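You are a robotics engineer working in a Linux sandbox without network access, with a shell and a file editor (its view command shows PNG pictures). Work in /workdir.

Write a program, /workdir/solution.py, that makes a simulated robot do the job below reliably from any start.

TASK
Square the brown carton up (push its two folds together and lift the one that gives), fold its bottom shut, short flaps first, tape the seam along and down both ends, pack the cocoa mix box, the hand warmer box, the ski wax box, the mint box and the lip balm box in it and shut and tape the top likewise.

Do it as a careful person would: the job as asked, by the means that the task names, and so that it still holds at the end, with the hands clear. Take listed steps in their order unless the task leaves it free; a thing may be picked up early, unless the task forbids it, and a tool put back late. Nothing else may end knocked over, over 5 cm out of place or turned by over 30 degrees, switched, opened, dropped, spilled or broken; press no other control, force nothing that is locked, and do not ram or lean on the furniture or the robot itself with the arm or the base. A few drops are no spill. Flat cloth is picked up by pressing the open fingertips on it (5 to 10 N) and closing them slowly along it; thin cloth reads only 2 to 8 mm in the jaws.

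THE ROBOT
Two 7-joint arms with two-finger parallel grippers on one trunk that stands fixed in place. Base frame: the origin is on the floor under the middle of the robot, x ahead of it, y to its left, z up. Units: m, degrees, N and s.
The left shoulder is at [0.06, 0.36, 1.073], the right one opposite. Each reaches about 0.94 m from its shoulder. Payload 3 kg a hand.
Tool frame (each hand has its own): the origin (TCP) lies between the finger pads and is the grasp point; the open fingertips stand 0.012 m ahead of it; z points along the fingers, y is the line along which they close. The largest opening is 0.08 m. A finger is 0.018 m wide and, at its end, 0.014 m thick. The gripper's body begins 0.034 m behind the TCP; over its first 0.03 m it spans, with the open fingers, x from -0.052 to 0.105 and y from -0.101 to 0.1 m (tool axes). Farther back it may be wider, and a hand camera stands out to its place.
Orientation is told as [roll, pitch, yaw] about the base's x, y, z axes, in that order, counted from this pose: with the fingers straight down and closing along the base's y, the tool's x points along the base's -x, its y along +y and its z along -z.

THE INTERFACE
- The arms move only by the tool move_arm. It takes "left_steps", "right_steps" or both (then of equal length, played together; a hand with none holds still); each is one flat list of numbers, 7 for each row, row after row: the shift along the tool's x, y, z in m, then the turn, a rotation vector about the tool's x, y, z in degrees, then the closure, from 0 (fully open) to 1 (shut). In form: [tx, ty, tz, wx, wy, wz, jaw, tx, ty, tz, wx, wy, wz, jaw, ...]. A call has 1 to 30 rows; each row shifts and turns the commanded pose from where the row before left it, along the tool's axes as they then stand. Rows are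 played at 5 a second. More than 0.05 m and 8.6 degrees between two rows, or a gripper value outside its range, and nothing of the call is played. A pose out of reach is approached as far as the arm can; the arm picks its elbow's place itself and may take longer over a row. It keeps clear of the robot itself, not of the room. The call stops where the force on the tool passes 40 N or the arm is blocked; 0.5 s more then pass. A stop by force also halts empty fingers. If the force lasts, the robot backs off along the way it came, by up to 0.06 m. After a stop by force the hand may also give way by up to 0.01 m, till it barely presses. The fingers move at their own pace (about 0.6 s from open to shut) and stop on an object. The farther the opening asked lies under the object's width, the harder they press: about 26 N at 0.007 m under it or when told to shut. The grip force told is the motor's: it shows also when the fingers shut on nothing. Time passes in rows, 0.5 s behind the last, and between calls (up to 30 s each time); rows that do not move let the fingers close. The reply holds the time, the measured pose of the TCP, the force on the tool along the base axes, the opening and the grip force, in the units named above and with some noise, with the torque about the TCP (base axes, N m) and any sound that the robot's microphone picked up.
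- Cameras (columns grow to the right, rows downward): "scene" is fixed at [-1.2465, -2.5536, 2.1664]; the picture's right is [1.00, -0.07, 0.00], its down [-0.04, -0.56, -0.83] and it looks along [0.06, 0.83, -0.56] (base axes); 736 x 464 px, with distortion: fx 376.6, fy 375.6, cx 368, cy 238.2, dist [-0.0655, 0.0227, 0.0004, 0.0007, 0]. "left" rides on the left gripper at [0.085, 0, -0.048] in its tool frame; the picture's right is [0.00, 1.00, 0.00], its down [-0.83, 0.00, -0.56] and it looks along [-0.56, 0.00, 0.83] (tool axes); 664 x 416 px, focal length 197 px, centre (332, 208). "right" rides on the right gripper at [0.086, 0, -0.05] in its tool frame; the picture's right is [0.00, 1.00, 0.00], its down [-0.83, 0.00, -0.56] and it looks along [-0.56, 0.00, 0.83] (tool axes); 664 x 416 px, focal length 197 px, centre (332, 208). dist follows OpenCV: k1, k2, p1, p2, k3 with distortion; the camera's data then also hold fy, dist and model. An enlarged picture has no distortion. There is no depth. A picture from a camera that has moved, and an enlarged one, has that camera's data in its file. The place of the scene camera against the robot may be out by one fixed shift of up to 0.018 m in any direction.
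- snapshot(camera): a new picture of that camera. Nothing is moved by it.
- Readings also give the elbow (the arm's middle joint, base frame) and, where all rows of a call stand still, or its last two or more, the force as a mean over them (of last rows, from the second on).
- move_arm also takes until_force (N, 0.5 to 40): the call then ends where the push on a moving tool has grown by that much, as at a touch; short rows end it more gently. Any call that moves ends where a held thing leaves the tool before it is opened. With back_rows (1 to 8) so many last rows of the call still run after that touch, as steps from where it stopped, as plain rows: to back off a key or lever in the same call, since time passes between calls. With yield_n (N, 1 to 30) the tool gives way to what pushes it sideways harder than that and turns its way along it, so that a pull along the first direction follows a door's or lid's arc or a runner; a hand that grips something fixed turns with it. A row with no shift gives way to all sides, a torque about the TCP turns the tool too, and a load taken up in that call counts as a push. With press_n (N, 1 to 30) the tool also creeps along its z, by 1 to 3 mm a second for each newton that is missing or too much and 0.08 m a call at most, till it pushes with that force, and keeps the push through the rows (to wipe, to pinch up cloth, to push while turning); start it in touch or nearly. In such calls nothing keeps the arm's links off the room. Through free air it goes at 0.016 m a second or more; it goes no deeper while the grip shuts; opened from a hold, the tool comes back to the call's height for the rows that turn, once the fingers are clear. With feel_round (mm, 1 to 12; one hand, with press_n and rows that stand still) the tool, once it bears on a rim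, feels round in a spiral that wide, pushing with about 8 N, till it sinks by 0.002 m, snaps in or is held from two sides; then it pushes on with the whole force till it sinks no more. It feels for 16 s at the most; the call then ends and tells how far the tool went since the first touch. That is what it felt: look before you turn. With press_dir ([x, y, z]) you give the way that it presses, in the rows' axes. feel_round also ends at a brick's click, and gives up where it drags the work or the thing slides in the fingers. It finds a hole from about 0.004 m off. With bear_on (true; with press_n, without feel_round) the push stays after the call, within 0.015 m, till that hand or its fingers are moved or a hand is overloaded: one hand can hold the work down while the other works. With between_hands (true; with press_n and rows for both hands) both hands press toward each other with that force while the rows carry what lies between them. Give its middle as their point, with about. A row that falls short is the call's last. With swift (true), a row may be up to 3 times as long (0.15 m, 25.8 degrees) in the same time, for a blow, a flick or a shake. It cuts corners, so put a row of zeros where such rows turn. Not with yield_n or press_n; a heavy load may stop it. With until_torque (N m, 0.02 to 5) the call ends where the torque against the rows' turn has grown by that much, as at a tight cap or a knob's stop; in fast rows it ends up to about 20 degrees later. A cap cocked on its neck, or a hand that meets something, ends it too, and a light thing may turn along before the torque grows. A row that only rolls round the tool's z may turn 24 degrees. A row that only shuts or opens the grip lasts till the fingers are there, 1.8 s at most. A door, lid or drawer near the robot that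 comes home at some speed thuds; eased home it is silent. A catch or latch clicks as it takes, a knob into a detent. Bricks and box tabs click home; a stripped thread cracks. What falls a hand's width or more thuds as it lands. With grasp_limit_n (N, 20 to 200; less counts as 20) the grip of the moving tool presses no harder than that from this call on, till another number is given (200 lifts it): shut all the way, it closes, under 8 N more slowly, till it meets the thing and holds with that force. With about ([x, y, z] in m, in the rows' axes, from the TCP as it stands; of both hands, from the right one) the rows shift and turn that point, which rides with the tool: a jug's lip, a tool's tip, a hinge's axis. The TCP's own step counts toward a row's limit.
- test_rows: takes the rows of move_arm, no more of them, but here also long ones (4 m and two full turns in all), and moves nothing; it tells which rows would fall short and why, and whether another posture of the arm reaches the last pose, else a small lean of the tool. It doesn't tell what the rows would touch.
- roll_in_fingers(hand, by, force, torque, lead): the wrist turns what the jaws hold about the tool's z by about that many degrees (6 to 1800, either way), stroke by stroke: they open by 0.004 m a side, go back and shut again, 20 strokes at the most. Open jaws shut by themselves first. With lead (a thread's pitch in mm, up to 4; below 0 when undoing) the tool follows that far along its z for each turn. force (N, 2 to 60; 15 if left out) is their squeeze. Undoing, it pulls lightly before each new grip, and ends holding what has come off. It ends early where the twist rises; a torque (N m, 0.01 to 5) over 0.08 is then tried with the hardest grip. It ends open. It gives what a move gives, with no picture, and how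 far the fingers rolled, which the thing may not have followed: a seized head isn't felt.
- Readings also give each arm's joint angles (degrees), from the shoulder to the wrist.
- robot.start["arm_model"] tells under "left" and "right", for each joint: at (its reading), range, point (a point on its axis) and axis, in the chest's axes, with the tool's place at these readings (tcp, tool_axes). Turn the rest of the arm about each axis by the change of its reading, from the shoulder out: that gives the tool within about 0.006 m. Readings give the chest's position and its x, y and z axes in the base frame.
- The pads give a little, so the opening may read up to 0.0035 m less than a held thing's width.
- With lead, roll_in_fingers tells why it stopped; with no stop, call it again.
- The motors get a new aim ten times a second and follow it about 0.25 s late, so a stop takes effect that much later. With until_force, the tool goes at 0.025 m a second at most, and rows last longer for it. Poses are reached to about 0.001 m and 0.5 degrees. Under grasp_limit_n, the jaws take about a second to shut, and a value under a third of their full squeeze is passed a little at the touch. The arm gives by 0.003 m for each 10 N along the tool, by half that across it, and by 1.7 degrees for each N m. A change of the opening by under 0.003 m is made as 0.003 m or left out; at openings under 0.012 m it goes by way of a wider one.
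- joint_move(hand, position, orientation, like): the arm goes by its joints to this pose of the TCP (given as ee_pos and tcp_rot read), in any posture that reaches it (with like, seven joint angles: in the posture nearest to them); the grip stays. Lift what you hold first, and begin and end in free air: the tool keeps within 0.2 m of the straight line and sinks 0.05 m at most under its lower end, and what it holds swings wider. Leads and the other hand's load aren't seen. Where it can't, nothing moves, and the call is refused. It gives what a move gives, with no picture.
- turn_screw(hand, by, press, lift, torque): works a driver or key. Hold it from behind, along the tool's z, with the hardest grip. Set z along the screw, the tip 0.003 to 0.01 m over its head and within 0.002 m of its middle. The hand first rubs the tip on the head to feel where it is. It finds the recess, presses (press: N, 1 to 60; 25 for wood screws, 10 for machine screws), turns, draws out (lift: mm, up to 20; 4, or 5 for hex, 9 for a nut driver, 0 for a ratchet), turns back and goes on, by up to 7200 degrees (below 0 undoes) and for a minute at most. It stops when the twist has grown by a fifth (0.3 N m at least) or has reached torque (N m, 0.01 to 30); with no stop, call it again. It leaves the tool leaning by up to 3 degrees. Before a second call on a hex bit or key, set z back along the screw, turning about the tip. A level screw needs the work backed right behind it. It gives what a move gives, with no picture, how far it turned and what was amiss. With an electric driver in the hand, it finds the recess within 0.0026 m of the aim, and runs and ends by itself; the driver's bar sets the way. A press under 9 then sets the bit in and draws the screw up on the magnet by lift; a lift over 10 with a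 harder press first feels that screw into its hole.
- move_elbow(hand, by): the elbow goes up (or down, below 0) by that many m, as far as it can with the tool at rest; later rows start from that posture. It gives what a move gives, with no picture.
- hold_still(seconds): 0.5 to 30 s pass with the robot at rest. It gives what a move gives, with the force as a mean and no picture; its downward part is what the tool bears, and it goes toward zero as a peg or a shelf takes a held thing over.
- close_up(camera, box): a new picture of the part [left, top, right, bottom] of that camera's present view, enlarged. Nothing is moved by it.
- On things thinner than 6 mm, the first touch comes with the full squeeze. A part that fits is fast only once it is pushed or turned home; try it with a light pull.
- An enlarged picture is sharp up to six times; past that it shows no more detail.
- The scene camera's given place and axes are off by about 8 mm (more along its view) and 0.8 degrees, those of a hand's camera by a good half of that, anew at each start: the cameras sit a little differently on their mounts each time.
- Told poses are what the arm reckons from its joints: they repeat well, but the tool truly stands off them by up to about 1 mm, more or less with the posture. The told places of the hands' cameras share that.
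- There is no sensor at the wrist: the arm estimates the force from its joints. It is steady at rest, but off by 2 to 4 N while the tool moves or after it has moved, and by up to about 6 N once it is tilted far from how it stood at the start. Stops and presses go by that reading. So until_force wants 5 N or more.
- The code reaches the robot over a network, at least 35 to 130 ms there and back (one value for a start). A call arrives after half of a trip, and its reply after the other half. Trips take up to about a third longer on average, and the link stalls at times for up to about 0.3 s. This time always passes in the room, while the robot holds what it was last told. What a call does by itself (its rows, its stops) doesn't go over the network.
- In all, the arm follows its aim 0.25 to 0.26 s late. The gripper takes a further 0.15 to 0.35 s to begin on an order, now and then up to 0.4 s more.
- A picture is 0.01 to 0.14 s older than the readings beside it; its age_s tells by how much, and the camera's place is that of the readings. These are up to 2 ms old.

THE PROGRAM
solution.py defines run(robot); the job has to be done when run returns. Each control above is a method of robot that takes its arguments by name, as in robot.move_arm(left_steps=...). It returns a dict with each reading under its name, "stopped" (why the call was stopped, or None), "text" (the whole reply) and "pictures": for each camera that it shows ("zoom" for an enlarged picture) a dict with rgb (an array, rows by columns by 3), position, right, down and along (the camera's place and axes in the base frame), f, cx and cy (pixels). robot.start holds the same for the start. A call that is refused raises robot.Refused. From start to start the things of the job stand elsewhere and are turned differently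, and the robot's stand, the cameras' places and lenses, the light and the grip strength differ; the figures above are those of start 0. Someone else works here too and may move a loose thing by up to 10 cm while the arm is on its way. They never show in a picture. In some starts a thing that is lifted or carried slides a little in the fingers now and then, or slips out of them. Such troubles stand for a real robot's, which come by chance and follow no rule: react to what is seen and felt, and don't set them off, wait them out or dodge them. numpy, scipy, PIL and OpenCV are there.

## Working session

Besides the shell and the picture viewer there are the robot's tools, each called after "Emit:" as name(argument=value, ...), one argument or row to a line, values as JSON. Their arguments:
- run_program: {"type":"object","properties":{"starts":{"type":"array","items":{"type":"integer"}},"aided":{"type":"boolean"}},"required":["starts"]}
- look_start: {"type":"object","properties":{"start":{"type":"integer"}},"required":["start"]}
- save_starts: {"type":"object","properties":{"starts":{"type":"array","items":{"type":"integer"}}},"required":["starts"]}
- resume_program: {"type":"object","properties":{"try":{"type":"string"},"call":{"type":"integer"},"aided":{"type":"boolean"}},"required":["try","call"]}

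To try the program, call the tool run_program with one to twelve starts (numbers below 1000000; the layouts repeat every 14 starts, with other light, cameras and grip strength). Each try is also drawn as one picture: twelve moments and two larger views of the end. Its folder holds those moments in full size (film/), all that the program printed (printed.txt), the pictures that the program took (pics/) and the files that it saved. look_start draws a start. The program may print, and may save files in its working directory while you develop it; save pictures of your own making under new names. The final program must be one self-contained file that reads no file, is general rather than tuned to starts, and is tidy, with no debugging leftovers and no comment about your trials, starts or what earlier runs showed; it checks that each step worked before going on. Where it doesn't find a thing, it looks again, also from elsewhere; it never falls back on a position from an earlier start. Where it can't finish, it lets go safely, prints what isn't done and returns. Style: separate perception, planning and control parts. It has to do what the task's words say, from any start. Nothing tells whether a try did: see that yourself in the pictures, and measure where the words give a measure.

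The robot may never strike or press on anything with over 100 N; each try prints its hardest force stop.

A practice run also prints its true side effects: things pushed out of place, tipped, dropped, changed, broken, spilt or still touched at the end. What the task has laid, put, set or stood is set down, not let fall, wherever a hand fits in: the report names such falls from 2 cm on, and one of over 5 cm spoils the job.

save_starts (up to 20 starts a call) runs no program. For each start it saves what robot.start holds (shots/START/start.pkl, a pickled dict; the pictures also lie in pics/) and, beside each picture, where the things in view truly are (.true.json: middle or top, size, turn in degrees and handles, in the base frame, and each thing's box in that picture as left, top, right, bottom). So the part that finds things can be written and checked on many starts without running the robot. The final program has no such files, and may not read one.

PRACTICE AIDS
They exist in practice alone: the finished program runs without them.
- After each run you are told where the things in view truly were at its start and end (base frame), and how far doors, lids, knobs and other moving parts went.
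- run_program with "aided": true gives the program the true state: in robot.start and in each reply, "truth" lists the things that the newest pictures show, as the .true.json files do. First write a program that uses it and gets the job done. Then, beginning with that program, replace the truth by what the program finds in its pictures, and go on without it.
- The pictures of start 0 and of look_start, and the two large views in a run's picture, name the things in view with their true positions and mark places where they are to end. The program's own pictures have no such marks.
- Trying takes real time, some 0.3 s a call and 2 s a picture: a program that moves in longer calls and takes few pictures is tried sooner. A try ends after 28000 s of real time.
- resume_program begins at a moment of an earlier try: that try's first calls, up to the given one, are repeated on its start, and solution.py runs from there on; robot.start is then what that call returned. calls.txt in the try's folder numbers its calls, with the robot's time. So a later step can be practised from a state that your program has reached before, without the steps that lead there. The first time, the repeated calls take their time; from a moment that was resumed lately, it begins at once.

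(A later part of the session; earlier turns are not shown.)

Emit:
run_program(
  starts=[5000,5001,5002,5003,5004,5005,5006,5007,5008,5009,5010,5011],
)

```text
start 5000: the program ran to its end; ended at 930 s after 423 calls; force stops 0; side effects: ski wax box was let fall 3 cm into its place; picture: runs/097_start5000/film.png
truly, at the start (base frame, m): cocoa mix box middle [0.808, 0.173, 0.758], turned 16.0 degrees; brown carton inside top [0.694, 0.0, 0.818], turned -94.0 degrees; hand warmer box middle [0.797, 0.358, 0.758], turned 83.0 degrees; ski wax box middle [0.679, 0.273, 0.754], turned 168.0 degrees; mint box middle [0.651, -0.326, 0.752], turned 24.0 degrees; lip balm box middle [0.773, -0.325, 0.751], turned 139.0 degrees; brown carton back bottom flap middle [0.64, -0.147, 0.751], turned to 0.0 degrees (shut 90.0, open 0.0); brown carton back wall middle [0.729, -0.153, 0.751], turned to 178.0 degrees (shut 90.0, open 0.0); brown carton front bottom flap middle [0.65, 0.003, 0.742], turned to 0.0 degrees (shut 90.0, open 0.0); brown carton back top flap middle [0.818, -0.159, 0.751], turned to 0.0 degrees (shut 90.0, open 0.0); brown carton left bottom flap middle [0.656, 0.037, 0.748], turned to 0.0 degrees (shut 90.0, open 0.0); brown carton left wall middle [0.741, 0.032, 0.748], turned to 2.0 degrees (shut 90.0, open 0.0); brown carton front top flap middle [0.827, -0.009, 0.742], turned to 0.0 degrees (shut 90.0, open 0.0); brown carton left top flap middle [0.826, 0.026, 0.748], turned to 0.0 degrees (shut 90.0, open 0.0)
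truly, at the end (base frame, m): brown carton middle [0.678, 0.014, 0.792], turned -11.0 degrees; brown carton back top flap middle [0.656, -0.099, 0.843], turned to 90.3 degrees (shut 90.0, open 0.0); brown carton front top flap middle [0.67, -0.023, 0.843], turned to 90.3 degrees (shut 90.0, open 0.0); brown carton back wall middle [0.649, -0.137, 0.792], turned to 90.7 degrees (shut 90.0, open 0.0); brown carton left top flap middle [0.591, -0.046, 0.839], turned to 90.0 degrees (shut 90.0, open 0.0); brown carton left wall middle [0.554, -0.039, 0.792], turned to 89.3 degrees (shut 90.0, open 0.0); red tape gun middle [0.837, -0.476, 0.769], turned -11.0 degrees; brown carton right top flap middle [0.736, -0.076, 0.839], turned to 90.0 degrees (shut 90.0, open 0.0)
truly, parts that move: brown carton back bottom flap turns from 90 (shut) to 0 (open) degrees: 0 at the start, -121.3 to 90.3 on the way, 90 at the end; brown carton back wall turns from 90 (shut) to 0 (open) degrees: 178 at the start, 45 to 178 on the way, 90.7 at the end; brown carton front bottom flap turns from 90 (shut) to 0 (open) degrees: 0 at the start, -122.6 to 90.4 on the way, 90 at the end; brown carton back top flap turns from 90 (shut) to 0 (open) degrees: 0 at the start, -125.1 to 90.3 on the way, 90.3 at the end; brown carton left bottom flap turns from 90 (shut) to 0 (open) degrees: 0 at the start, 0 to 102.2 on the way, 89.7 at the end; brown carton left wall turns from 90 (shut) to 0 (open) degrees: 2 at the start, 2 to 135 on the way, 89.3 at the end; brown carton front top flap turns from 90 (shut) to 0 (open) degrees: 0 at the start, -120.3 to 90.4 on the way, 90.3 at the end; brown carton left top flap turns from 90 (shut) to 0 (open) degrees: 0 at the start, 0 to 102.3 on the way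, 90 at the end

start 5001: the program ran to its end; ended at 935 s after 423 calls; force stops 0; side effects: ski wax box was let fall 3 cm into its place; picture: runs/097_start5001/film.png
truly, at the start (base frame, m): brown carton middle [0.679, 0.067, 0.742], turned -81.0 degrees; cocoa mix box middle [0.898, 0.119, 0.758], turned 177.0 degrees; brown carton inside top [0.635, 0.06, 0.818], turned -81.0 degrees; hand warmer box middle [0.858, 0.254, 0.758], turned 3.0 degrees; ski wax box middle [0.712, 0.27, 0.754], turned 112.0 degrees; mint box middle [0.772, -0.265, 0.752], turned 131.0 degrees; lip balm box middle [0.588, -0.274, 0.751], turned -33.0 degrees; brown carton back bottom flap middle [0.615, -0.095, 0.751], turned to 0.0 degrees (shut 90.0, open 0.0); brown carton back wall middle [0.703, -0.081, 0.751], turned to 178.0 degrees (shut 90.0, open 0.0); brown carton front bottom flap middle [0.591, 0.053, 0.742], turned to 0.0 degrees (shut 90.0, open 0.0); brown carton left bottom flap middle [0.59, 0.088, 0.748], turned to 0.0 degrees (shut 90.0, open 0.0); brown carton back top flap middle [0.791, -0.066, 0.751], turned to 0.0 degrees (shut 90.0, open 0.0); brown carton left wall middle [0.673, 0.102, 0.748], turned to 2.0 degrees (shut 90.0, open 0.0); red tape gun middle [0.743, -0.401, 0.769], turned 2.0 degrees; brown carton left top flap middle [0.757, 0.116, 0.748], turned to 0.0 degrees (shut 90.0, open 0.0); brown carton front top flap middle [0.767, 0.082, 0.742], turned to 0.0 degrees (shut 90.0, open 0.0)
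truly, at the end (base frame, m): brown carton middle [0.686, 0.017, 0.792], turned -11.0 degrees; red tape gun middle [0.755, -0.401, 0.769], turned 2.0 degrees; brown carton back top flap middle [0.664, -0.096, 0.843], turned to 90.3 degrees (shut 90.0, open 0.0); brown carton front top flap middle [0.679, -0.02, 0.843], turned to 90.3 degrees (shut 90.0, open 0.0); brown carton back wall middle [0.657, -0.134, 0.792], turned to 89.9 degrees (shut 90.0, open 0.0); brown carton left top flap middle [0.599, -0.045, 0.839], turned to 90.0 degrees (shut 90.0, open 0.0); brown carton left wall middle [0.562, -0.038, 0.792], turned to 90.1 degrees (shut 90.0, open 0.0); brown carton right top flap middle [0.744, -0.072, 0.839], turned to 90.0 degrees (shut 90.0, open 0.0)
truly, parts that move: brown carton back bottom flap turns from 90 (shut) to 0 (open) degrees: 0 at the start, -123.2 to 90.3 on the way, 90 at the end; brown carton back wall turns from 90 (shut) to 0 (open) degrees: 178 at the start, 45 to 178 on the way, 89.9 at the end; brown carton front bottom flap turns from 90 (shut) to 0 (open) degrees: 0 at the start, -119.4 to 90.4 on the way, 90 at the end; brown carton left bottom flap turns from 90 (shut) to 0 (open) degrees: 0 at the start, 0 to 100.4 on the way, 89.7 at the end; brown carton back top flap turns from 90 (shut) to 0 (open) degrees: 0 at the start, -122.6 to 90.3 on the way, 90.3 at the end; brown carton left wall turns from 90 (shut) to 0 (open) degrees: 2 at the start, 2 to 135 on the way, 90.1 at the end; brown carton left top flap turns from 90 (shut) to 0 (open) degrees: 0 at the start, 0 to 101 on the way, 90 at the end; brown carton front top flap turns from 90 (shut) to 0 (open) degrees: 0 at the start, -121.6 to 90.4 on the way, 90.3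 at the end

start 5002: the program ran to its end; ended at 887 s after 405 calls; force stops 0; side effects: cocoa mix box was let fall 2 cm into its place; ski wax box was let fall 3 cm into its place; picture: runs/097_start5002/film.png
truly, at the start (base frame, m): cocoa mix box middle [0.884, 0.185, 0.758], turned 113.0 degrees; brown carton inside top [0.677, -0.024, 0.818], turned -102.0 degrees; hand warmer box middle [0.758, 0.17, 0.758], turned -166.0 degrees; ski wax box middle [0.665, 0.261, 0.754], turned -163.0 degrees; mint box middle [0.653, -0.345, 0.752], turned 127.0 degrees; lip balm box middle [0.859, -0.377, 0.751], turned 153.0 degrees; brown carton back bottom flap middle [0.603, -0.161, 0.751], turned to 0.0 degrees (shut 90.0, open 0.0); brown carton back wall middle [0.69, -0.179, 0.751], turned to 178.0 degrees (shut 90.0, open 0.0); brown carton left bottom flap middle [0.644, 0.019, 0.748], turned to 0.0 degrees (shut 90.0, open 0.0); brown carton back top flap middle [0.777, -0.198, 0.751], turned to 0.0 degrees (shut 90.0, open 0.0); brown carton front bottom flap middle [0.633, -0.015, 0.742], turned to 0.0 degrees (shut 90.0, open 0.0); brown carton left wall middle [0.727, 0.002, 0.748], turned to 2.0 degrees (shut 90.0, open 0.0); brown carton left top flap middle [0.811, -0.016, 0.748], turned to 0.0 degrees (shut 90.0, open 0.0)
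truly, at the end (base frame, m): brown carton middle [0.684, 0.013, 0.792], turned -15.0 degrees; brown carton back top flap middle [0.659, -0.1, 0.843], turned to 90.3 degrees (shut 90.0, open 0.0); brown carton back wall middle [0.649, -0.136, 0.792], turned to 92.1 degrees (shut 90.0, open 0.0); brown carton front top flap middle [0.674, -0.024, 0.843], turned to 90.3 degrees (shut 90.0, open 0.0); brown carton left top flap middle [0.595, -0.041, 0.839], turned to 90.0 degrees (shut 90.0, open 0.0); brown carton left wall middle [0.558, -0.032, 0.792], turned to 87.9 degrees (shut 90.0, open 0.0); red tape gun middle [0.794, -0.537, 0.769], turned -18.0 degrees; brown carton right top flap middle [0.737, -0.082, 0.839], turned to 90.0 degrees (shut 90.0, open 0.0)
truly, parts that move: brown carton back bottom flap turns from 90 (shut) to 0 (open) degrees: 0 at the start, -118 to 90.3 on the way, 90 at the end; brown carton back wall turns from 90 (shut) to 0 (open) degrees: 178 at the start, 45 to 178 on the way, 92.1 at the end; brown carton left bottom flap turns from 90 (shut) to 0 (open) degrees: 0 at the start, 0 to 98.9 on the way, 89.7 at the end; brown carton back top flap turns from 90 (shut) to 0 (open) degrees: 0 at the start, -121.1 to 90.3 on the way, 90.3 at the end; brown carton front bottom flap turns from 90 (shut) to 0 (open) degrees: 0 at the start, -126.4 to 90.4 on the way, 90 at the end; brown carton left wall turns from 90 (shut) to 0 (open) degrees: 2 at the start, 2 to 135 on the way, 87.9 at the end; brown carton left top flap turns from 90 (shut) to 0 (open) degrees: 0 at the start, 0 to 102.5 on the way, 90 at the end; brown carton front top flap turns from 90 (shut) to 0 (open) degrees: 0 at the start, -122.1 to 90.4 on the way, 90.3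 at the end

start 5003: the program ran to its end; ended at 1002 s after 436 calls; force stops 0; side effects: ski wax box was let fall 2 cm into its place; picture: runs/097_start5003/film.png
truly, at the start (base frame, m): cocoa mix box middle [0.803, 0.141, 0.758], turned 126.0 degrees; brown carton inside top [0.678, -0.047, 0.818], turned -89.0 degrees; hand warmer box middle [0.748, 0.326, 0.758], turned 120.0 degrees; ski wax box middle [0.673, 0.176, 0.754], turned -122.0 degrees; mint box middle [0.762, -0.386, 0.752], turned -169.0 degrees; lip balm box middle [0.857, -0.359, 0.751], turned 71.0 degrees; brown carton back bottom flap middle [0.637, -0.198, 0.751], turned to 0.0 degrees (shut 90.0, open 0.0); brown carton back wall middle [0.725, -0.196, 0.751], turned to 178.0 degrees (shut 90.0, open 0.0); brown carton back top flap middle [0.814, -0.194, 0.751], turned to 0.0 degrees (shut 90.0, open 0.0); brown carton front bottom flap middle [0.634, -0.048, 0.742], turned to 0.0 degrees (shut 90.0, open 0.0); brown carton left bottom flap middle [0.637, -0.013, 0.748], turned to 0.0 degrees (shut 90.0, open 0.0); brown carton left wall middle [0.722, -0.011, 0.748], turned to 2.0 degrees (shut 90.0, open 0.0); brown carton front top flap middle [0.811, -0.045, 0.742], turned to 0.0 degrees (shut 90.0, open 0.0); red tape gun middle [0.712, -0.542, 0.769], turned 4.0 degrees; brown carton left top flap middle [0.807, -0.01, 0.748], turned to 0.0 degrees (shut 90.0, open 0.0)
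truly, at the end (base frame, m): brown carton middle [0.681, 0.01, 0.792], turned -15.0 degrees; red tape gun middle [0.717, -0.542, 0.769], turned 5.0 degrees; brown carton back top flap middle [0.651, -0.102, 0.843], turned to 90.3 degrees (shut 90.0, open 0.0); brown carton back wall middle [0.641, -0.139, 0.792], turned to 89.9 degrees (shut 90.0, open 0.0); brown carton front top flap middle [0.671, -0.027, 0.843], turned to 90.3 degrees (shut 90.0, open 0.0); brown carton left top flap middle [0.59, -0.046, 0.839], turned to 90.0 degrees (shut 90.0, open 0.0); brown carton left wall middle [0.553, -0.036, 0.792], turned to 90.1 degrees (shut 90.0, open 0.0); brown carton right top flap middle [0.732, -0.083, 0.839], turned to 90.0 degrees (shut 90.0, open 0.0)
truly, parts that move: brown carton back bottom flap turns from 90 (shut) to 0 (open) degrees: 0 at the start, -123.3 to 90.3 on the way, 90 at the end; brown carton back wall turns from 90 (shut) to 0 (open) degrees: 178 at the start, 45 to 178 on the way, 89.9 at the end; brown carton back top flap turns from 90 (shut) to 0 (open) degrees: 0 at the start, -127.6 to 90.3 on the way, 90.3 at the end; brown carton front bottom flap turns from 90 (shut) to 0 (open) degrees: 0 at the start, -124.2 to 90.4 on the way, 90 at the end; brown carton left bottom flap turns from 90 (shut) to 0 (open) degrees: 0 at the start, 0 to 102.6 on the way, 89.7 at the end; brown carton left wall turns from 90 (shut) to 0 (open) degrees: 2 at the start, 2 to 135 on the way, 90.1 at the end; brown carton front top flap turns from 90 (shut) to 0 (open) degrees: 0 at the start, -118.8 to 90.5 on the way, 90.3 at the end; brown carton left top flap turns from 90 (shut) to 0 (open) degrees: 0 at the start, 0 to 102.5 on the way, 90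 at the end
Trying to make room for the carton: nothing is felt under the fingers.

start 5004: the program ran to its end; ended at 953 s after 413 calls; force stops 1, the hardest at 40 N; side effects: cocoa mix box was let fall 2 cm into its place; picture: runs/097_start5004/film.png
truly, at the start (base frame, m): cocoa mix box middle [0.863, 0.242, 0.758], turned 4.0 degrees; brown carton inside top [0.669, 0.093, 0.818], turned -106.0 degrees; hand warmer box middle [0.724, 0.287, 0.758], turned 5.0 degrees; ski wax box middle [0.594, 0.288, 0.754], turned 97.0 degrees; mint box middle [0.751, -0.291, 0.752], turned 48.0 degrees; lip balm box middle [0.892, -0.193, 0.751], turned -94.0 degrees; brown carton back bottom flap middle [0.585, -0.039, 0.751], turned to 0.0 degrees (shut 90.0, open 0.0); brown carton back wall middle [0.67, -0.064, 0.751], turned to 178.0 degrees (shut 90.0, open 0.0); brown carton back top flap middle [0.756, -0.088, 0.751], turned to 0.0 degrees (shut 90.0, open 0.0); brown carton front bottom flap middle [0.627, 0.105, 0.742], turned to 0.0 degrees (shut 90.0, open 0.0); brown carton left bottom flap middle [0.641, 0.138, 0.748], turned to 0.0 degrees (shut 90.0, open 0.0); brown carton left wall middle [0.722, 0.114, 0.748], turned to 2.0 degrees (shut 90.0, open 0.0); brown carton front top flap middle [0.798, 0.056, 0.742], turned to 0.0 degrees (shut 90.0, open 0.0); red tape gun middle [0.711, -0.431, 0.769], turned 6.0 degrees; brown carton left top flap middle [0.804, 0.09, 0.748], turned to 0.0 degrees (shut 90.0, open 0.0)
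truly, at the end (base frame, m): brown carton middle [0.679, 0.017, 0.792], turned -16.0 degrees; red tape gun middle [0.715, -0.43, 0.769], turned 7.0 degrees; brown carton back top flap middle [0.647, -0.094, 0.843], turned to 90.3 degrees (shut 90.0, open 0.0); brown carton front top flap middle [0.668, -0.02, 0.843], turned to 90.3 degrees (shut 90.0, open 0.0); brown carton left top flap middle [0.587, -0.037, 0.839], turned to 90.0 degrees (shut 90.0, open 0.0); brown carton back wall middle [0.637, -0.131, 0.792], turned to 90.0 degrees (shut 90.0, open 0.0); brown carton left wall middle [0.55, -0.027, 0.792], turned to 90.0 degrees (shut 90.0, open 0.0); brown carton right top flap middle [0.729, -0.077, 0.839], turned to 90.0 degrees (shut 90.0, open 0.0)
truly, parts that move: brown carton back bottom flap turns from 90 (shut) to 0 (open) degrees: 0 at the start, -122.1 to 90.3 on the way, 90 at the end; brown carton back wall turns from 90 (shut) to 0 (open) degrees: 178 at the start, 45 to 178 on the way, 90 at the end; brown carton back top flap turns from 90 (shut) to 0 (open) degrees: 0 at the start, -121.1 to 90.3 on the way, 90.3 at the end; brown carton front bottom flap turns from 90 (shut) to 0 (open) degrees: 0 at the start, -124.7 to 90.4 on the way, 90 at the end; brown carton left bottom flap turns from 90 (shut) to 0 (open) degrees: 0 at the start, 0 to 101.7 on the way, 89.7 at the end; brown carton left wall turns from 90 (shut) to 0 (open) degrees: 2 at the start, 2 to 135 on the way, 90 at the end; brown carton front top flap turns from 90 (shut) to 0 (open) degrees: 0 at the start, -121.8 to 90.4 on the way, 90.3 at the end; brown carton left top flap turns from 90 (shut) to 0 (open) degrees: 0 at the start, 0 to 102.5 on the way, 90 at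 the end
Trying to pack the ski wax box: stopped in row 13 (left hand): the force on the tool passed its limit at 40 N (the readings are from after the stop); the commanded pose is now the measured one.

start 5005: the program ran to its end; ended at 981 s after 428 calls; force stops 0; side effects: ski wax box was let fall 3 cm into its place; picture: runs/097_start5005/film.png
truly, at the start (base frame, m): cocoa mix box middle [0.813, 0.282, 0.758], turned -103.0 degrees; brown carton inside top [0.666, 0.018, 0.818], turned -108.0 degrees; hand warmer box middle [0.639, 0.277, 0.758], turned -156.0 degrees; ski wax box middle [0.701, 0.181, 0.754], turned 1.0 degrees; mint box middle [0.604, -0.312, 0.752], turned 21.0 degrees; lip balm box middle [0.898, -0.24, 0.751], turned -64.0 degrees; brown carton back bottom flap middle [0.577, -0.111, 0.751], turned to 0.0 degrees (shut 90.0, open 0.0); brown carton back wall middle [0.661, -0.138, 0.751], turned to 178.0 degrees (shut 90.0, open 0.0); brown carton back top flap middle [0.746, -0.166, 0.751], turned to 0.0 degrees (shut 90.0, open 0.0); brown carton left bottom flap middle [0.638, 0.064, 0.748], turned to 0.0 degrees (shut 90.0, open 0.0); brown carton front bottom flap middle [0.624, 0.032, 0.742], turned to 0.0 degrees (shut 90.0, open 0.0); brown carton left wall middle [0.719, 0.037, 0.748], turned to 2.0 degrees (shut 90.0, open 0.0); brown carton front top flap middle [0.793, -0.024, 0.742], turned to 0.0 degrees (shut 90.0, open 0.0); red tape gun middle [0.744, -0.477, 0.769], turned -12.0 degrees; brown carton left top flap middle [0.8, 0.011, 0.748], turned to 0.0 degrees (shut 90.0, open 0.0)
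truly, at the end (base frame, m): brown carton middle [0.686, 0.011, 0.792], turned -14.0 degrees; red tape gun middle [0.746, -0.474, 0.769], turned -12.0 degrees; brown carton back top flap middle [0.658, -0.101, 0.843], turned to 90.3 degrees (shut 90.0, open 0.0); brown carton back wall middle [0.648, -0.138, 0.792], turned to 90.2 degrees (shut 90.0, open 0.0); brown carton front top flap middle [0.676, -0.026, 0.843], turned to 90.3 degrees (shut 90.0, open 0.0); brown carton left top flap middle [0.596, -0.046, 0.839], turned to 90.0 degrees (shut 90.0, open 0.0); brown carton left wall middle [0.559, -0.036, 0.792], turned to 89.8 degrees (shut 90.0, open 0.0); brown carton right top flap middle [0.738, -0.082, 0.839], turned to 90.0 degrees (shut 90.0, open 0.0)
truly, parts that move: brown carton back bottom flap turns from 90 (shut) to 0 (open) degrees: 0 at the start, -129.4 to 90.3 on the way, 90 at the end; brown carton back wall turns from 90 (shut) to 0 (open) degrees: 178 at the start, 45 to 178 on the way, 90.2 at the end; brown carton back top flap turns from 90 (shut) to 0 (open) degrees: 0 at the start, -125.5 to 90.3 on the way, 90.3 at the end; brown carton left bottom flap turns from 90 (shut) to 0 (open) degrees: 0 at the start, 0 to 100.2 on the way, 89.7 at the end; brown carton front bottom flap turns from 90 (shut) to 0 (open) degrees: 0 at the start, -115.4 to 90.4 on the way, 90 at the end; brown carton left wall turns from 90 (shut) to 0 (open) degrees: 2 at the start, 2 to 135 on the way, 89.8 at the end; brown carton front top flap turns from 90 (shut) to 0 (open) degrees: 0 at the start, -119.7 to 90.5 on the way, 90.3 at the end; brown carton left top flap turns from 90 (shut) to 0 (open) degrees: 0 at the start, 0 to 101.9 on the way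, 90 at the end

start 5006: the program ran to its end; ended at 905 s after 395 calls; force stops 0; side effects: ski wax box was let fall 3 cm into its place; picture: runs/097_start5006/film.png
truly, at the start (base frame, m): brown carton middle [0.75, -0.045, 0.742], turned -90.0 degrees; cocoa mix box middle [0.772, 0.151, 0.758], turned -81.0 degrees; brown carton inside top [0.705, -0.045, 0.818], turned -90.0 degrees; hand warmer box middle [0.749, 0.282, 0.758], turned -86.0 degrees; ski wax box middle [0.61, 0.178, 0.754], turned -111.0 degrees; mint box middle [0.69, -0.38, 0.752], turned 4.0 degrees; lip balm box middle [0.832, -0.359, 0.751], turned 32.0 degrees; brown carton right bottom flap middle [0.665, -0.23, 0.744], turned to -0.0 degrees (shut 90.0, open 0.0); brown carton back bottom flap middle [0.661, -0.195, 0.751], turned to 0.0 degrees (shut 90.0, open 0.0); brown carton left bottom flap middle [0.665, -0.01, 0.748], turned to 0.0 degrees (shut 90.0, open 0.0); brown carton back wall middle [0.75, -0.195, 0.751], turned to 178.0 degrees (shut 90.0, open 0.0); brown carton front bottom flap middle [0.661, -0.045, 0.742], turned to 0.0 degrees (shut 90.0, open 0.0); brown carton left wall middle [0.75, -0.01, 0.748], turned to 2.0 degrees (shut 90.0, open 0.0); red tape gun middle [0.743, -0.501, 0.769], turned 2.0 degrees; brown carton back top flap middle [0.839, -0.195, 0.751], turned to 0.0 degrees (shut 90.0, open 0.0); brown carton left top flap middle [0.835, -0.01, 0.748], turned to 0.0 degrees (shut 90.0, open 0.0)
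truly, at the end (base frame, m): brown carton middle [0.69, 0.014, 0.792], turned -13.0 degrees; red tape gun middle [0.747, -0.498, 0.769], turned 3.0 degrees; brown carton back top flap middle [0.664, -0.099, 0.843], turned to 90.3 degrees (shut 90.0, open 0.0); brown carton back wall middle [0.655, -0.136, 0.792], turned to 90.1 degrees (shut 90.0, open 0.0); brown carton front top flap middle [0.681, -0.024, 0.843], turned to 90.3 degrees (shut 90.0, open 0.0); brown carton left top flap middle [0.601, -0.045, 0.839], turned to 90.0 degrees (shut 90.0, open 0.0); brown carton left wall middle [0.563, -0.036, 0.792], turned to 89.9 degrees (shut 90.0, open 0.0); brown carton right top flap middle [0.744, -0.078, 0.839], turned to 90.0 degrees (shut 90.0, open 0.0)
truly, parts that move: brown carton right bottom flap turns from 90 (shut) to 0 (open) degrees: -0 at the start, -0 to 103.6 on the way, 89.7 at the end; brown carton back bottom flap turns from 90 (shut) to 0 (open) degrees: 0 at the start, -121.6 to 90.3 on the way, 90 at the end; brown carton left bottom flap turns from 90 (shut) to 0 (open) degrees: 0 at the start, 0 to 102.1 on the way, 89.7 at the end; brown carton back wall turns from 90 (shut) to 0 (open) degrees: 178 at the start, 45 to 178 on the way, 90.1 at the end; brown carton front bottom flap turns from 90 (shut) to 0 (open) degrees: 0 at the start, -124.4 to 90.5 on the way, 90 at the end; brown carton left wall turns from 90 (shut) to 0 (open) degrees: 2 at the start, 2 to 135 on the way, 89.9 at the end; brown carton back top flap turns from 90 (shut) to 0 (open) degrees: 0 at the start, -122.8 to 90.3 on the way, 90.3 at the end; brown carton left top flap turns from 90 (shut) to 0 (open) degrees: 0 at the start, 0 to 102.5 on the way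, 90 at the end

start 5007: the program ran to its end; ended at 946 s after 433 calls; force stops 0; side effects: cocoa mix box was let fall 2 cm into its place; picture: runs/097_start5007/film.png
truly, at the start (base frame, m): cocoa mix box middle [0.899, 0.164, 0.758], turned 90.0 degrees; brown carton inside top [0.672, 0.02, 0.818], turned -93.0 degrees; hand warmer box middle [0.608, 0.223, 0.758], turned -82.0 degrees; ski wax box middle [0.784, 0.203, 0.754], turned -53.0 degrees; mint box middle [0.71, -0.298, 0.752], turned 3.0 degrees; lip balm box middle [0.838, -0.31, 0.751], turned 138.0 degrees; brown carton back bottom flap middle [0.62, -0.128, 0.751], turned to 0.0 degrees (shut 90.0, open 0.0); brown carton back wall middle [0.709, -0.133, 0.751], turned to 178.0 degrees (shut 90.0, open 0.0); brown carton back top flap middle [0.797, -0.137, 0.751], turned to 0.0 degrees (shut 90.0, open 0.0); red tape gun middle [0.716, -0.469, 0.769], turned 11.0 degrees; brown carton front bottom flap middle [0.628, 0.022, 0.742], turned to 0.0 degrees (shut 90.0, open 0.0); brown carton left bottom flap middle [0.634, 0.057, 0.748], turned to 0.0 degrees (shut 90.0, open 0.0); brown carton left wall middle [0.719, 0.052, 0.748], turned to 2.0 degrees (shut 90.0, open 0.0); brown carton front top flap middle [0.805, 0.012, 0.742], turned to 0.0 degrees (shut 90.0, open 0.0); brown carton left top flap middle [0.803, 0.048, 0.748], turned to 0.0 degrees (shut 90.0, open 0.0)
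truly, at the end (base frame, m): brown carton middle [0.679, 0.019, 0.792], turned -14.0 degrees; red tape gun middle [0.722, -0.465, 0.769], turned 12.0 degrees; brown carton front top flap middle [0.67, -0.018, 0.843], turned to 90.3 degrees (shut 90.0, open 0.0); brown carton back top flap middle [0.652, -0.093, 0.843], turned to 90.3 degrees (shut 90.0, open 0.0); brown carton left top flap middle [0.589, -0.038, 0.839], turned to 90.0 degrees (shut 90.0, open 0.0); brown carton back wall middle [0.643, -0.13, 0.792], turned to 90.1 degrees (shut 90.0, open 0.0); brown carton left wall middle [0.552, -0.029, 0.792], turned to 89.9 degrees (shut 90.0, open 0.0); brown carton right top flap middle [0.733, -0.073, 0.839], turned to 90.0 degrees (shut 90.0, open 0.0)
truly, parts that move: brown carton back bottom flap turns from 90 (shut) to 0 (open) degrees: 0 at the start, -122.9 to 90.3 on the way, 90 at the end; brown carton back wall turns from 90 (shut) to 0 (open) degrees: 178 at the start, 45 to 178 on the way, 90.1 at the end; brown carton back top flap turns from 90 (shut) to 0 (open) degrees: 0 at the start, -121.3 to 90.3 on the way, 90.3 at the end; brown carton front bottom flap turns from 90 (shut) to 0 (open) degrees: 0 at the start, -122.3 to 90.5 on the way, 90 at the end; brown carton left bottom flap turns from 90 (shut) to 0 (open) degrees: 0 at the start, 0 to 101.1 on the way, 89.7 at the end; brown carton left wall turns from 90 (shut) to 0 (open) degrees: 2 at the start, 2 to 135 on the way, 89.9 at the end; brown carton front top flap turns from 90 (shut) to 0 (open) degrees: 0 at the start, -122.5 to 90.4 on the way, 90.3 at the end; brown carton left top flap turns from 90 (shut) to 0 (open) degrees: 0 at the start, 0 to 102.5 on the way,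 90 at the end
Trying to pack the lip balm box: stopped in row 6 (right hand): the held thing left the tool; the commanded pose is now the measured one.

start 5008: the program ran to its end; ended at 926 s after 420 calls; force stops 0; side effects: ski wax box was let fall 3 cm into its place; picture: runs/097_start5008/film.png
truly, at the start (base frame, m): brown carton middle [0.675, -0.023, 0.742], turned -92.0 degrees; cocoa mix box middle [0.814, 0.254, 0.758], turned 174.0 degrees; brown carton inside top [0.631, -0.021, 0.818], turned -92.0 degrees; hand warmer box middle [0.706, 0.267, 0.758], turned -96.0 degrees; ski wax box middle [0.68, 0.14, 0.754], turned -4.0 degrees; mint box middle [0.592, -0.378, 0.752], turned 150.0 degrees; lip balm box middle [0.851, -0.339, 0.751], turned -61.0 degrees; brown carton back wall middle [0.67, -0.173, 0.751], turned to 178.0 degrees (shut 90.0, open 0.0); brown carton back bottom flap middle [0.581, -0.169, 0.751], turned to 0.0 degrees (shut 90.0, open 0.0); brown carton back top flap middle [0.759, -0.176, 0.751], turned to 0.0 degrees (shut 90.0, open 0.0); red tape gun middle [0.743, -0.501, 0.769], turned 2.0 degrees; brown carton front bottom flap middle [0.586, -0.02, 0.742], turned to 0.0 degrees (shut 90.0, open 0.0); brown carton left bottom flap middle [0.591, 0.015, 0.748], turned to 0.0 degrees (shut 90.0, open 0.0); brown carton left wall middle [0.676, 0.012, 0.748], turned to 2.0 degrees (shut 90.0, open 0.0); brown carton front top flap middle [0.764, -0.026, 0.742], turned to 0.0 degrees (shut 90.0, open 0.0); brown carton left top flap middle [0.761, 0.009, 0.748], turned to 0.0 degrees (shut 90.0, open 0.0)
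truly, at the end (base frame, m): brown carton middle [0.683, 0.014, 0.792], turned -13.0 degrees; red tape gun middle [0.747, -0.5, 0.769], turned 2.0 degrees; brown carton back top flap middle [0.659, -0.099, 0.843], turned to 90.3 degrees (shut 90.0, open 0.0); brown carton back wall middle [0.65, -0.136, 0.792], turned to 90.9 degrees (shut 90.0, open 0.0); brown carton front top flap middle [0.674, -0.023, 0.843], turned to 90.3 degrees (shut 90.0, open 0.0); brown carton left top flap middle [0.595, -0.044, 0.839], turned to 90.0 degrees (shut 90.0, open 0.0); brown carton left wall middle [0.557, -0.036, 0.792], turned to 89.1 degrees (shut 90.0, open 0.0); brown carton right top flap middle [0.738, -0.079, 0.839], turned to 90.0 degrees (shut 90.0, open 0.0)
truly, parts that move: brown carton back wall turns from 90 (shut) to 0 (open) degrees: 178 at the start, 45 to 178 on the way, 90.9 at the end; brown carton back bottom flap turns from 90 (shut) to 0 (open) degrees: 0 at the start, -121.2 to 90.3 on the way, 90 at the end; brown carton back top flap turns from 90 (shut) to 0 (open) degrees: 0 at the start, -126.3 to 90.3 on the way, 90.3 at the end; brown carton front bottom flap turns from 90 (shut) to 0 (open) degrees: 0 at the start, -123 to 90.4 on the way, 90 at the end; brown carton left bottom flap turns from 90 (shut) to 0 (open) degrees: 0 at the start, 0 to 100.3 on the way, 89.7 at the end; brown carton left wall turns from 90 (shut) to 0 (open) degrees: 2 at the start, 2 to 135 on the way, 89.1 at the end; brown carton front top flap turns from 90 (shut) to 0 (open) degrees: 0 at the start, -118.9 to 90.5 on the way, 90.3 at the end; brown carton left top flap turns from 90 (shut) to 0 (open) degrees: 0 at the start, 0 to 102.5 on the way, 90 at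 the end
Trying to pack the ski wax box: the ski wax box is not seen in the hand.
Trying to pack the ski wax box: the ski wax box is not seen in the hand.

start 5009: the program ran to its end; ended at 1016 s after 444 calls; force stops 0; side effects: cocoa mix box was let fall 2 cm into its place; ski wax box was let fall 3 cm into its place; picture: runs/097_start5009/film.png
truly, at the start (base frame, m): brown carton middle [0.735, 0.069, 0.742], turned -106.0 degrees; cocoa mix box middle [0.89, 0.333, 0.758], turned 73.0 degrees; brown carton inside top [0.692, 0.081, 0.818], turned -106.0 degrees; hand warmer box middle [0.629, 0.368, 0.758], turned 169.0 degrees; ski wax box middle [0.637, 0.256, 0.754], turned -30.0 degrees; mint box middle [0.683, -0.296, 0.752], turned 27.0 degrees; lip balm box middle [0.855, -0.244, 0.751], turned -109.0 degrees; brown carton back wall middle [0.694, -0.075, 0.751], turned to 178.0 degrees (shut 90.0, open 0.0); brown carton back bottom flap middle [0.608, -0.051, 0.751], turned to 0.0 degrees (shut 90.0, open 0.0); brown carton back top flap middle [0.779, -0.1, 0.751], turned to 0.0 degrees (shut 90.0, open 0.0); red tape gun middle [0.713, -0.423, 0.769], turned -2.0 degrees; brown carton front bottom flap middle [0.65, 0.093, 0.742], turned to 0.0 degrees (shut 90.0, open 0.0); brown carton front top flap middle [0.82, 0.044, 0.742], turned to 0.0 degrees (shut 90.0, open 0.0); brown carton left wall middle [0.745, 0.103, 0.748], turned to 2.0 degrees (shut 90.0, open 0.0); brown carton left bottom flap middle [0.663, 0.126, 0.748], turned to 0.0 degrees (shut 90.0, open 0.0); brown carton left top flap middle [0.826, 0.079, 0.748], turned to 0.0 degrees (shut 90.0, open 0.0)
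truly, at the end (base frame, m): brown carton middle [0.677, 0.015, 0.792], turned -16.0 degrees; red tape gun middle [0.713, -0.421, 0.769], turned -1.0 degrees; brown carton back top flap middle [0.646, -0.096, 0.843], turned to 90.3 degrees (shut 90.0, open 0.0); brown carton front top flap middle [0.666, -0.021, 0.843], turned to 90.3 degrees (shut 90.0, open 0.0); brown carton back wall middle [0.636, -0.133, 0.792], turned to 90.2 degrees (shut 90.0, open 0.0); brown carton left top flap middle [0.585, -0.039, 0.839], turned to 90.0 degrees (shut 90.0, open 0.0); brown carton left wall middle [0.548, -0.029, 0.792], turned to 89.8 degrees (shut 90.0, open 0.0); brown carton right top flap middle [0.727, -0.078, 0.839], turned to 90.0 degrees (shut 90.0, open 0.0)
truly, parts that move: brown carton back wall turns from 90 (shut) to 0 (open) degrees: 178 at the start, 45 to 178 on the way, 90.2 at the end; brown carton back bottom flap turns from 90 (shut) to 0 (open) degrees: 0 at the start, -123.6 to 90.3 on the way, 90 at the end; brown carton back top flap turns from 90 (shut) to 0 (open) degrees: 0 at the start, -122.4 to 90.3 on the way, 90.3 at the end; brown carton front bottom flap turns from 90 (shut) to 0 (open) degrees: 0 at the start, -121.6 to 90.4 on the way, 90 at the end; brown carton front top flap turns from 90 (shut) to 0 (open) degrees: 0 at the start, -121.4 to 90.4 on the way, 90.3 at the end; brown carton left wall turns from 90 (shut) to 0 (open) degrees: 2 at the start, 2 to 135 on the way, 89.8 at the end; brown carton left bottom flap turns from 90 (shut) to 0 (open) degrees: 0 at the start, 0 to 102.5 on the way, 89.7 at the end; brown carton left top flap turns from 90 (shut) to 0 (open) degrees: 0 at the start, 0 to 102.6 on the way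, 90 at the end
Trying to pack the cocoa mix box: stopped in row 5 (left hand): the held thing left the tool; the commanded pose is now the measured one.
Trying to pack the hand warmer box: stopped in row 7 (left hand): the held thing left the tool; the commanded pose is now the measured one.

start 5010: the program ran to its end; ended at 890 s after 400 calls; force stops 0; side effects: cocoa mix box was let fall 2 cm into its place; picture: runs/097_start5010/film.png
truly, at the start (base frame, m): cocoa mix box middle [0.89, 0.274, 0.758], turned 105.0 degrees; brown carton inside top [0.686, -0.006, 0.818], turned -112.0 degrees; hand warmer box middle [0.656, 0.341, 0.758], turned 40.0 degrees; ski wax box middle [0.691, 0.203, 0.754], turned 26.0 degrees; mint box middle [0.601, -0.346, 0.752], turned -3.0 degrees; lip balm box middle [0.907, -0.227, 0.751], turned -168.0 degrees; brown carton back wall middle [0.671, -0.162, 0.751], turned to 178.0 degrees (shut 90.0, open 0.0); brown carton back bottom flap middle [0.589, -0.128, 0.751], turned to 0.0 degrees (shut 90.0, open 0.0); brown carton back top flap middle [0.754, -0.195, 0.751], turned to 0.0 degrees (shut 90.0, open 0.0); brown carton left bottom flap middle [0.661, 0.042, 0.748], turned to 0.0 degrees (shut 90.0, open 0.0); brown carton front bottom flap middle [0.645, 0.011, 0.742], turned to 0.0 degrees (shut 90.0, open 0.0); brown carton left wall middle [0.74, 0.01, 0.748], turned to 2.0 degrees (shut 90.0, open 0.0); brown carton front top flap middle [0.81, -0.056, 0.742], turned to 0.0 degrees (shut 90.0, open 0.0); brown carton left top flap middle [0.819, -0.022, 0.748], turned to 0.0 degrees (shut 90.0, open 0.0); red tape gun middle [0.78, -0.476, 0.769], turned -5.0 degrees
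truly, at the end (base frame, m): brown carton middle [0.68, 0.014, 0.792], turned -15.0 degrees; brown carton back top flap middle [0.654, -0.098, 0.843], turned to 90.3 degrees (shut 90.0, open 0.0); brown carton front top flap middle [0.67, -0.022, 0.843], turned to 90.3 degrees (shut 90.0, open 0.0); brown carton back wall middle [0.644, -0.135, 0.792], turned to 91.9 degrees (shut 90.0, open 0.0); brown carton left top flap middle [0.591, -0.04, 0.839], turned to 90.0 degrees (shut 90.0, open 0.0); red tape gun middle [0.786, -0.474, 0.769], turned -4.0 degrees; brown carton left wall middle [0.554, -0.031, 0.792], turned to 88.1 degrees (shut 90.0, open 0.0); brown carton right top flap middle [0.733, -0.081, 0.839], turned to 90.0 degrees (shut 90.0, open 0.0)
truly, parts that move: brown carton back wall turns from 90 (shut) to 0 (open) degrees: 178 at the start, 45 to 178 on the way, 91.9 at the end; brown carton back bottom flap turns from 90 (shut) to 0 (open) degrees: 0 at the start, -122.9 to 90.3 on the way, 90 at the end; brown carton back top flap turns from 90 (shut) to 0 (open) degrees: 0 at the start, -123.6 to 90.3 on the way, 90.3 at the end; brown carton left bottom flap turns from 90 (shut) to 0 (open) degrees: 0 at the start, 0 to 100.4 on the way, 89.7 at the end; brown carton front bottom flap turns from 90 (shut) to 0 (open) degrees: 0 at the start, -122.8 to 90.4 on the way, 90 at the end; brown carton left wall turns from 90 (shut) to 0 (open) degrees: 2 at the start, 2 to 135 on the way, 88.1 at the end; brown carton front top flap turns from 90 (shut) to 0 (open) degrees: 0 at the start, -121.6 to 90.4 on the way, 90.3 at the end; brown carton left top flap turns from 90 (shut) to 0 (open) degrees: 0 at the start, 0 to 100.9 on the way, 90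 at the end

start 5011: the program ran to its end; ended at 890 s after 397 calls; force stops 0; side effects: cocoa mix box was let fall 2 cm into its place; ski wax box was let fall 2 cm into its place; picture: runs/097_start5011/film.png
truly, at the start (base frame, m): cocoa mix box middle [0.866, 0.187, 0.758], turned -17.0 degrees; brown carton inside top [0.687, 0.005, 0.818], turned -99.0 degrees; hand warmer box middle [0.672, 0.302, 0.758], turned -157.0 degrees; ski wax box middle [0.637, 0.188, 0.754], turned 47.0 degrees; mint box middle [0.763, -0.333, 0.752], turned -29.0 degrees; lip balm box middle [0.88, -0.3, 0.751], turned -141.0 degrees; brown carton back bottom flap middle [0.619, -0.136, 0.751], turned to 0.0 degrees (shut 90.0, open 0.0); brown carton back wall middle [0.707, -0.15, 0.751], turned to 178.0 degrees (shut 90.0, open 0.0); brown carton front bottom flap middle [0.643, 0.012, 0.742], turned to 0.0 degrees (shut 90.0, open 0.0); brown carton back top flap middle [0.795, -0.164, 0.751], turned to 0.0 degrees (shut 90.0, open 0.0); brown carton left bottom flap middle [0.652, 0.046, 0.748], turned to 0.0 degrees (shut 90.0, open 0.0); brown carton left wall middle [0.736, 0.032, 0.748], turned to 2.0 degrees (shut 90.0, open 0.0); brown carton front top flap middle [0.819, -0.016, 0.742], turned to 0.0 degrees (shut 90.0, open 0.0)
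truly, at the end (base frame, m): brown carton middle [0.683, 0.008, 0.792], turned -15.0 degrees; brown carton back top flap middle [0.655, -0.104, 0.843], turned to 90.3 degrees (shut 90.0, open 0.0); brown carton back wall middle [0.646, -0.141, 0.792], turned to 90.6 degrees (shut 90.0, open 0.0); brown carton front top flap middle [0.673, -0.029, 0.843], turned to 90.3 degrees (shut 90.0, open 0.0); brown carton left top flap middle [0.593, -0.047, 0.839], turned to 90.0 degrees (shut 90.0, open 0.0); brown carton left wall middle [0.556, -0.038, 0.792], turned to 89.4 degrees (shut 90.0, open 0.0); brown carton right top flap middle [0.735, -0.085, 0.839], turned to 90.0 degrees (shut 90.0, open 0.0)
truly, parts that move: brown carton back bottom flap turns from 90 (shut) to 0 (open) degrees: 0 at the start, -121.6 to 90.3 on the way, 90 at the end; brown carton back wall turns from 90 (shut) to 0 (open) degrees: 178 at the start, 45 to 178 on the way, 90.6 at the end; brown carton front bottom flap turns from 90 (shut) to 0 (open) degrees: 0 at the start, -121.8 to 90.4 on the way, 90 at the end; brown carton back top flap turns from 90 (shut) to 0 (open) degrees: 0 at the start, -125.1 to 90.3 on the way, 90.3 at the end; brown carton left bottom flap turns from 90 (shut) to 0 (open) degrees: 0 at the start, 0 to 102.9 on the way, 89.7 at the end; brown carton left wall turns from 90 (shut) to 0 (open) degrees: 2 at the start, 2 to 135 on the way, 89.4 at the end; brown carton front top flap turns from 90 (shut) to 0 (open) degrees: 0 at the start, -120.7 to 90.5 on the way, 90.3 at the end; brown carton left top flap turns from 90 (shut) to 0 (open) degrees: 0 at the start, 0 to 102.5 on the way, 90 at the end
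Trying to pack the lip balm box: the lip balm box cannot be lowered into the carton as it is held.
```

```bash
cd /workdir; for d in runs/097_*; do echo "== $d"; cat $d/printed.txt | cut -c1-200; done; ls runs/097_start5000 runs/097_start5000/film; ls runs/097_start5000/pics | tail -12
```

```text
== runs/097_start5000
== runs/097_start5001
== runs/097_start5002
== runs/097_start5003
Trying to make room for the carton: nothing is felt under the fingers.
== runs/097_start5004
Trying to pack the ski wax box: stopped in row 13 (left hand): the force on the tool passed its limit at 40 N (the readings are from after the stop); the commanded pose is now the measured one.
== runs/097_start5005
== runs/097_start5006
== runs/097_start5007
Trying to pack the lip balm box: stopped in row 6 (right hand): the held thing left the tool; the commanded pose is now the measured one.
== runs/097_start5008
Trying to pack the ski wax box: the ski wax box is not seen in the hand.
Trying to pack the ski wax box: the ski wax box is not seen in the hand.
== runs/097_start5009
Trying to pack the cocoa mix box: stopped in row 5 (left hand): the held thing left the tool; the commanded pose is now the measured one.
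Trying to pack the hand warmer box: stopped in row 7 (left hand): the held thing left the tool; the commanded pose is now the measured one.
== runs/097_start5010
== runs/097_start5011
Trying to pack the lip balm box: the lip balm box cannot be lowered into the carton as it is held.
runs/097_start5000:
calls.txt
film
film.png
pics
printed.txt
solution.py

runs/097_start5000/film:
00_0s.png
01_49s.png
02_72s.png
03_111s.png
04_149s.png
05_222s.png
06_279s.png
07_398s.png
08_500s.png
09_695s.png
10_814s.png
11_930s.png
413_left.json
413_left.png
414_right.json
414_right.png
416_right.json
416_right.png
429_left.json
429_left.png
465_left.json
465_left.png
473_right.json
473_right.png
```

View /workdir/runs/097_start5009/film.png

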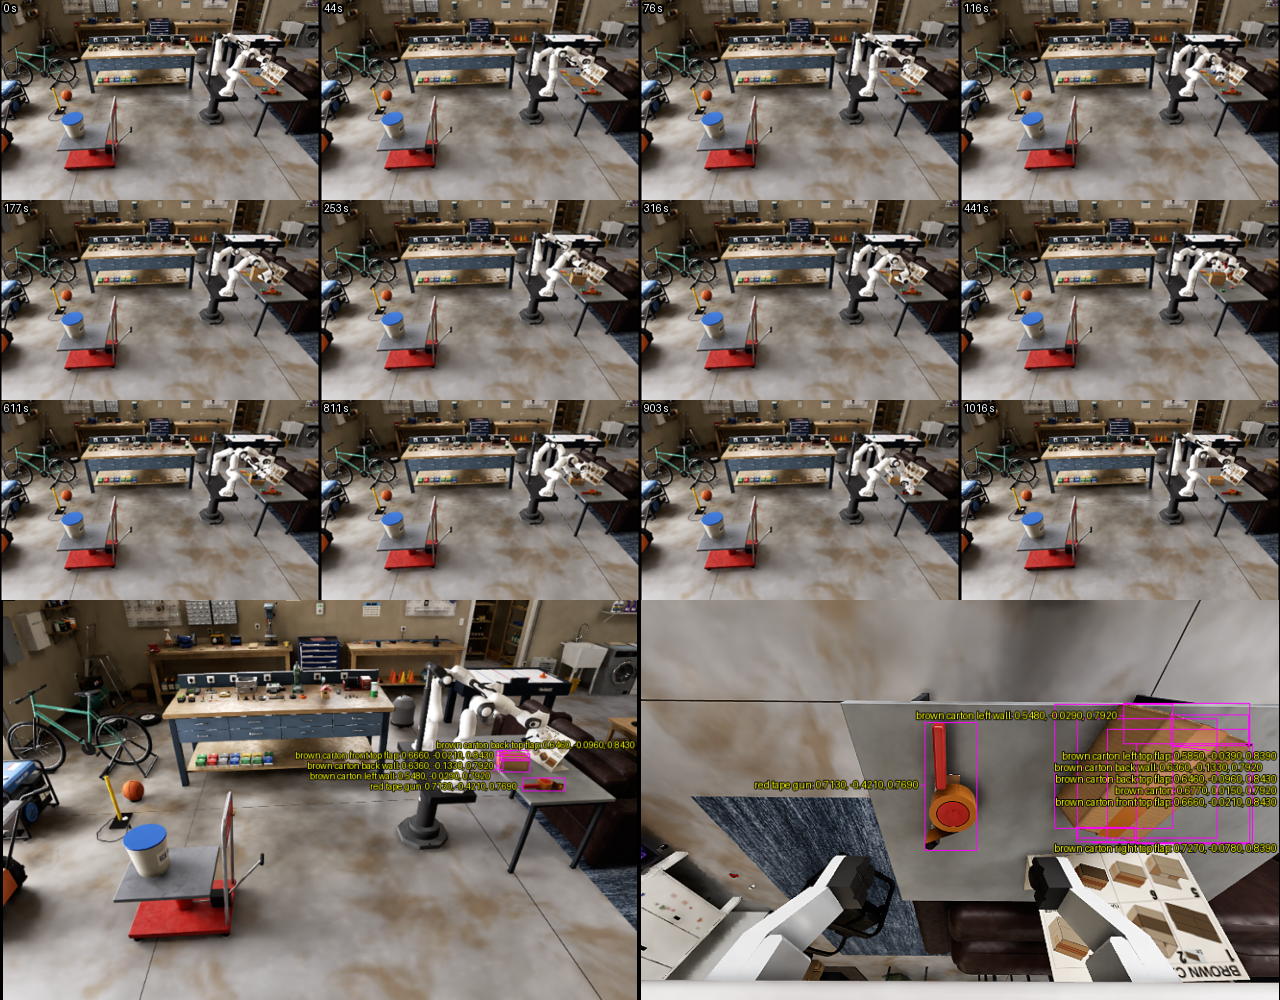

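```bash
cd /workdir; cat dev/m.py; ls runs/097_start5000/pics/*.png | xargs -n1 basename | tr '\n' ' '; echo; grep -n "snapshot\|close_up" runs/097_start5000/calls.txt | cut -c1-90 | tail -70
```

```text
import sys,cv2,numpy as np,os
# montage: m.py out cols [scale] files...   (hand pictures are turned by 180 if name ends with @)
out=sys.argv[1]; cols=int(sys.argv[2]); sc=float(sys.argv[3]); ims=[]
for f in sys.argv[4:]:
    fl=f.endswith('@'); f=f.rstrip('@')
    im=cv2.imread(f)
    if im is None: continue
    if fl: im=im[::-1,::-1].copy()
    im=cv2.resize(im,None,fx=sc,fy=sc,interpolation=cv2.INTER_AREA if sc<1 else cv2.INTER_CUBIC)
    cv2.putText(im,os.path.basename(f)[:-4],(3,14),0,0.5,(0,0,0),3); cv2.putText(im,os.path.basename(f)[:-4],(3,14),0,0.5,(0,255,255),1); ims.append(im)
h=max(i.shape[0] for i in ims); w=max(i.shape[1] for i in ims)
rows=(len(ims)+cols-1)//cols
M=np.zeros((rows*h,cols*w,3),np.uint8)
for k,i in enumerate(ims): M[k//cols*h:k//cols*h+i.shape[0],k%cols*w:k%cols*w+i.shape[1]]=i
cv2.imwrite(out,M); print(M.shape)
000_left.png 000_right.png 000_scene.png 002_left.png 003_right.png 005_left.png 006_right.png 009_left.png 010_right.png 012_left.png 013_right.png 024_left.png 033_left.png 039_left.png 044_right.png 053_right.png 060_right.png 064_right.png 074_right.png 080_right.png 082_left.png 083_right.png 098_left.png 099_right.png 102_left.png 103_right.png 115_left.png 116_right.png 123_left.png 124_right.png 132_left.png 133_right.png 135_left.png 136_right.png 145_left.png 146_right.png 149_right.png 165_left.png 166_right.png 169_left.png 174_left.png 175_right.png 177_right.png 190_left.png 228_left.png 236_right.png 239_left.png 240_right.png 250_left.png 251_right.png 256_left.png 257_right.png 268_left.png 269_right.png 271_left.png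 272_right.png 279_left.png 280_right.png 285_left.png 293_left.png 300_left.png 304_left.png 311_left.png 318_left.png 320_left.png 327_left.png 334_left.png 338_right.png 345_right.png 352_right.png 354_right.png 361_right.png 367_right.png 371_left.png 372_right.png 379_left.png 380_right.png 387_right.png 389_left.png 390_right.png 405_left.png 406_right.png 409_left.png 413_left.png 414_right.png 416_right.png 429_left.png 465_left.png 473_right.png 
63:63 118.5 s snapshot
65:65 122.5 s snapshot
66:66 122.6 s snapshot
77:77 164.9 s snapshot
78:78 165.0 s snapshot
80:80 168.7 s snapshot
81:81 168.7 s snapshot
91:91 191.9 s snapshot
92:92 192.0 s snapshot
98:98 202.5 s snapshot
99:99 202.6 s snapshot
106:106 225.4 s snapshot
107:107 225.5 s snapshot
109:109 228.9 s snapshot
110:110 229.0 s snapshot
117:117 253.3 s snapshot
118:118 253.4 s snapshot
121:121 259.4 s snapshot
134:134 308.4 s snapshot
135:135 308.4 s snapshot
138:138 313.8 s snapshot
142:142 321.1 s snapshot
143:143 321.2 s snapshot
145:145 324.9 s snapshot
157:157 347.0 s snapshot
191:191 424.1 s snapshot
199:199 441.8 s snapshot
201:201 445.9 s snapshot
202:202 446.0 s snapshot
212:212 468.4 s snapshot
213:213 468.4 s snapshot
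217:217 476.7 s snapshot
218:218 476.8 s snapshot
228:228 499.9 s snapshot
229:229 500.0 s snapshot
231:231 502.3 s snapshot
232:232 502.4 s snapshot
239:239 525.2 s snapshot
240:240 525.3 s snapshot
244:244 536.6 s snapshot
252:252 554.1 s snapshot
258:258 563.5 s snapshot
262:262 572.8 s snapshot
269:269 586.0 s snapshot
275:275 595.9 s snapshot
277:277 601.2 s snapshot
284:284 616.1 s snapshot
290:290 625.7 s snapshot
294:294 640.7 s snapshot
301:301 653.1 s snapshot
307:307 662.2 s snapshot
309:309 666.7 s snapshot
316:316 679.4 s snapshot
322:322 688.5 s snapshot
325:325 696.3 s snapshot
326:326 696.4 s snapshot
333:333 721.0 s snapshot
334:334 721.1 s snapshot
340:340 733.2 s snapshot
342:342 736.7 s snapshot
343:343 736.8 s snapshot
357:357 790.8 s snapshot
358:358 790.9 s snapshot
361:361 796.2 s snapshot
365:365 803.6 s snapshot
366:366 803.7 s snapshot
368:368 807.3 s snapshot
380:380 829.6 s snapshot
414:414 908.8 s snapshot
422:422 926.8 s snapshot
```

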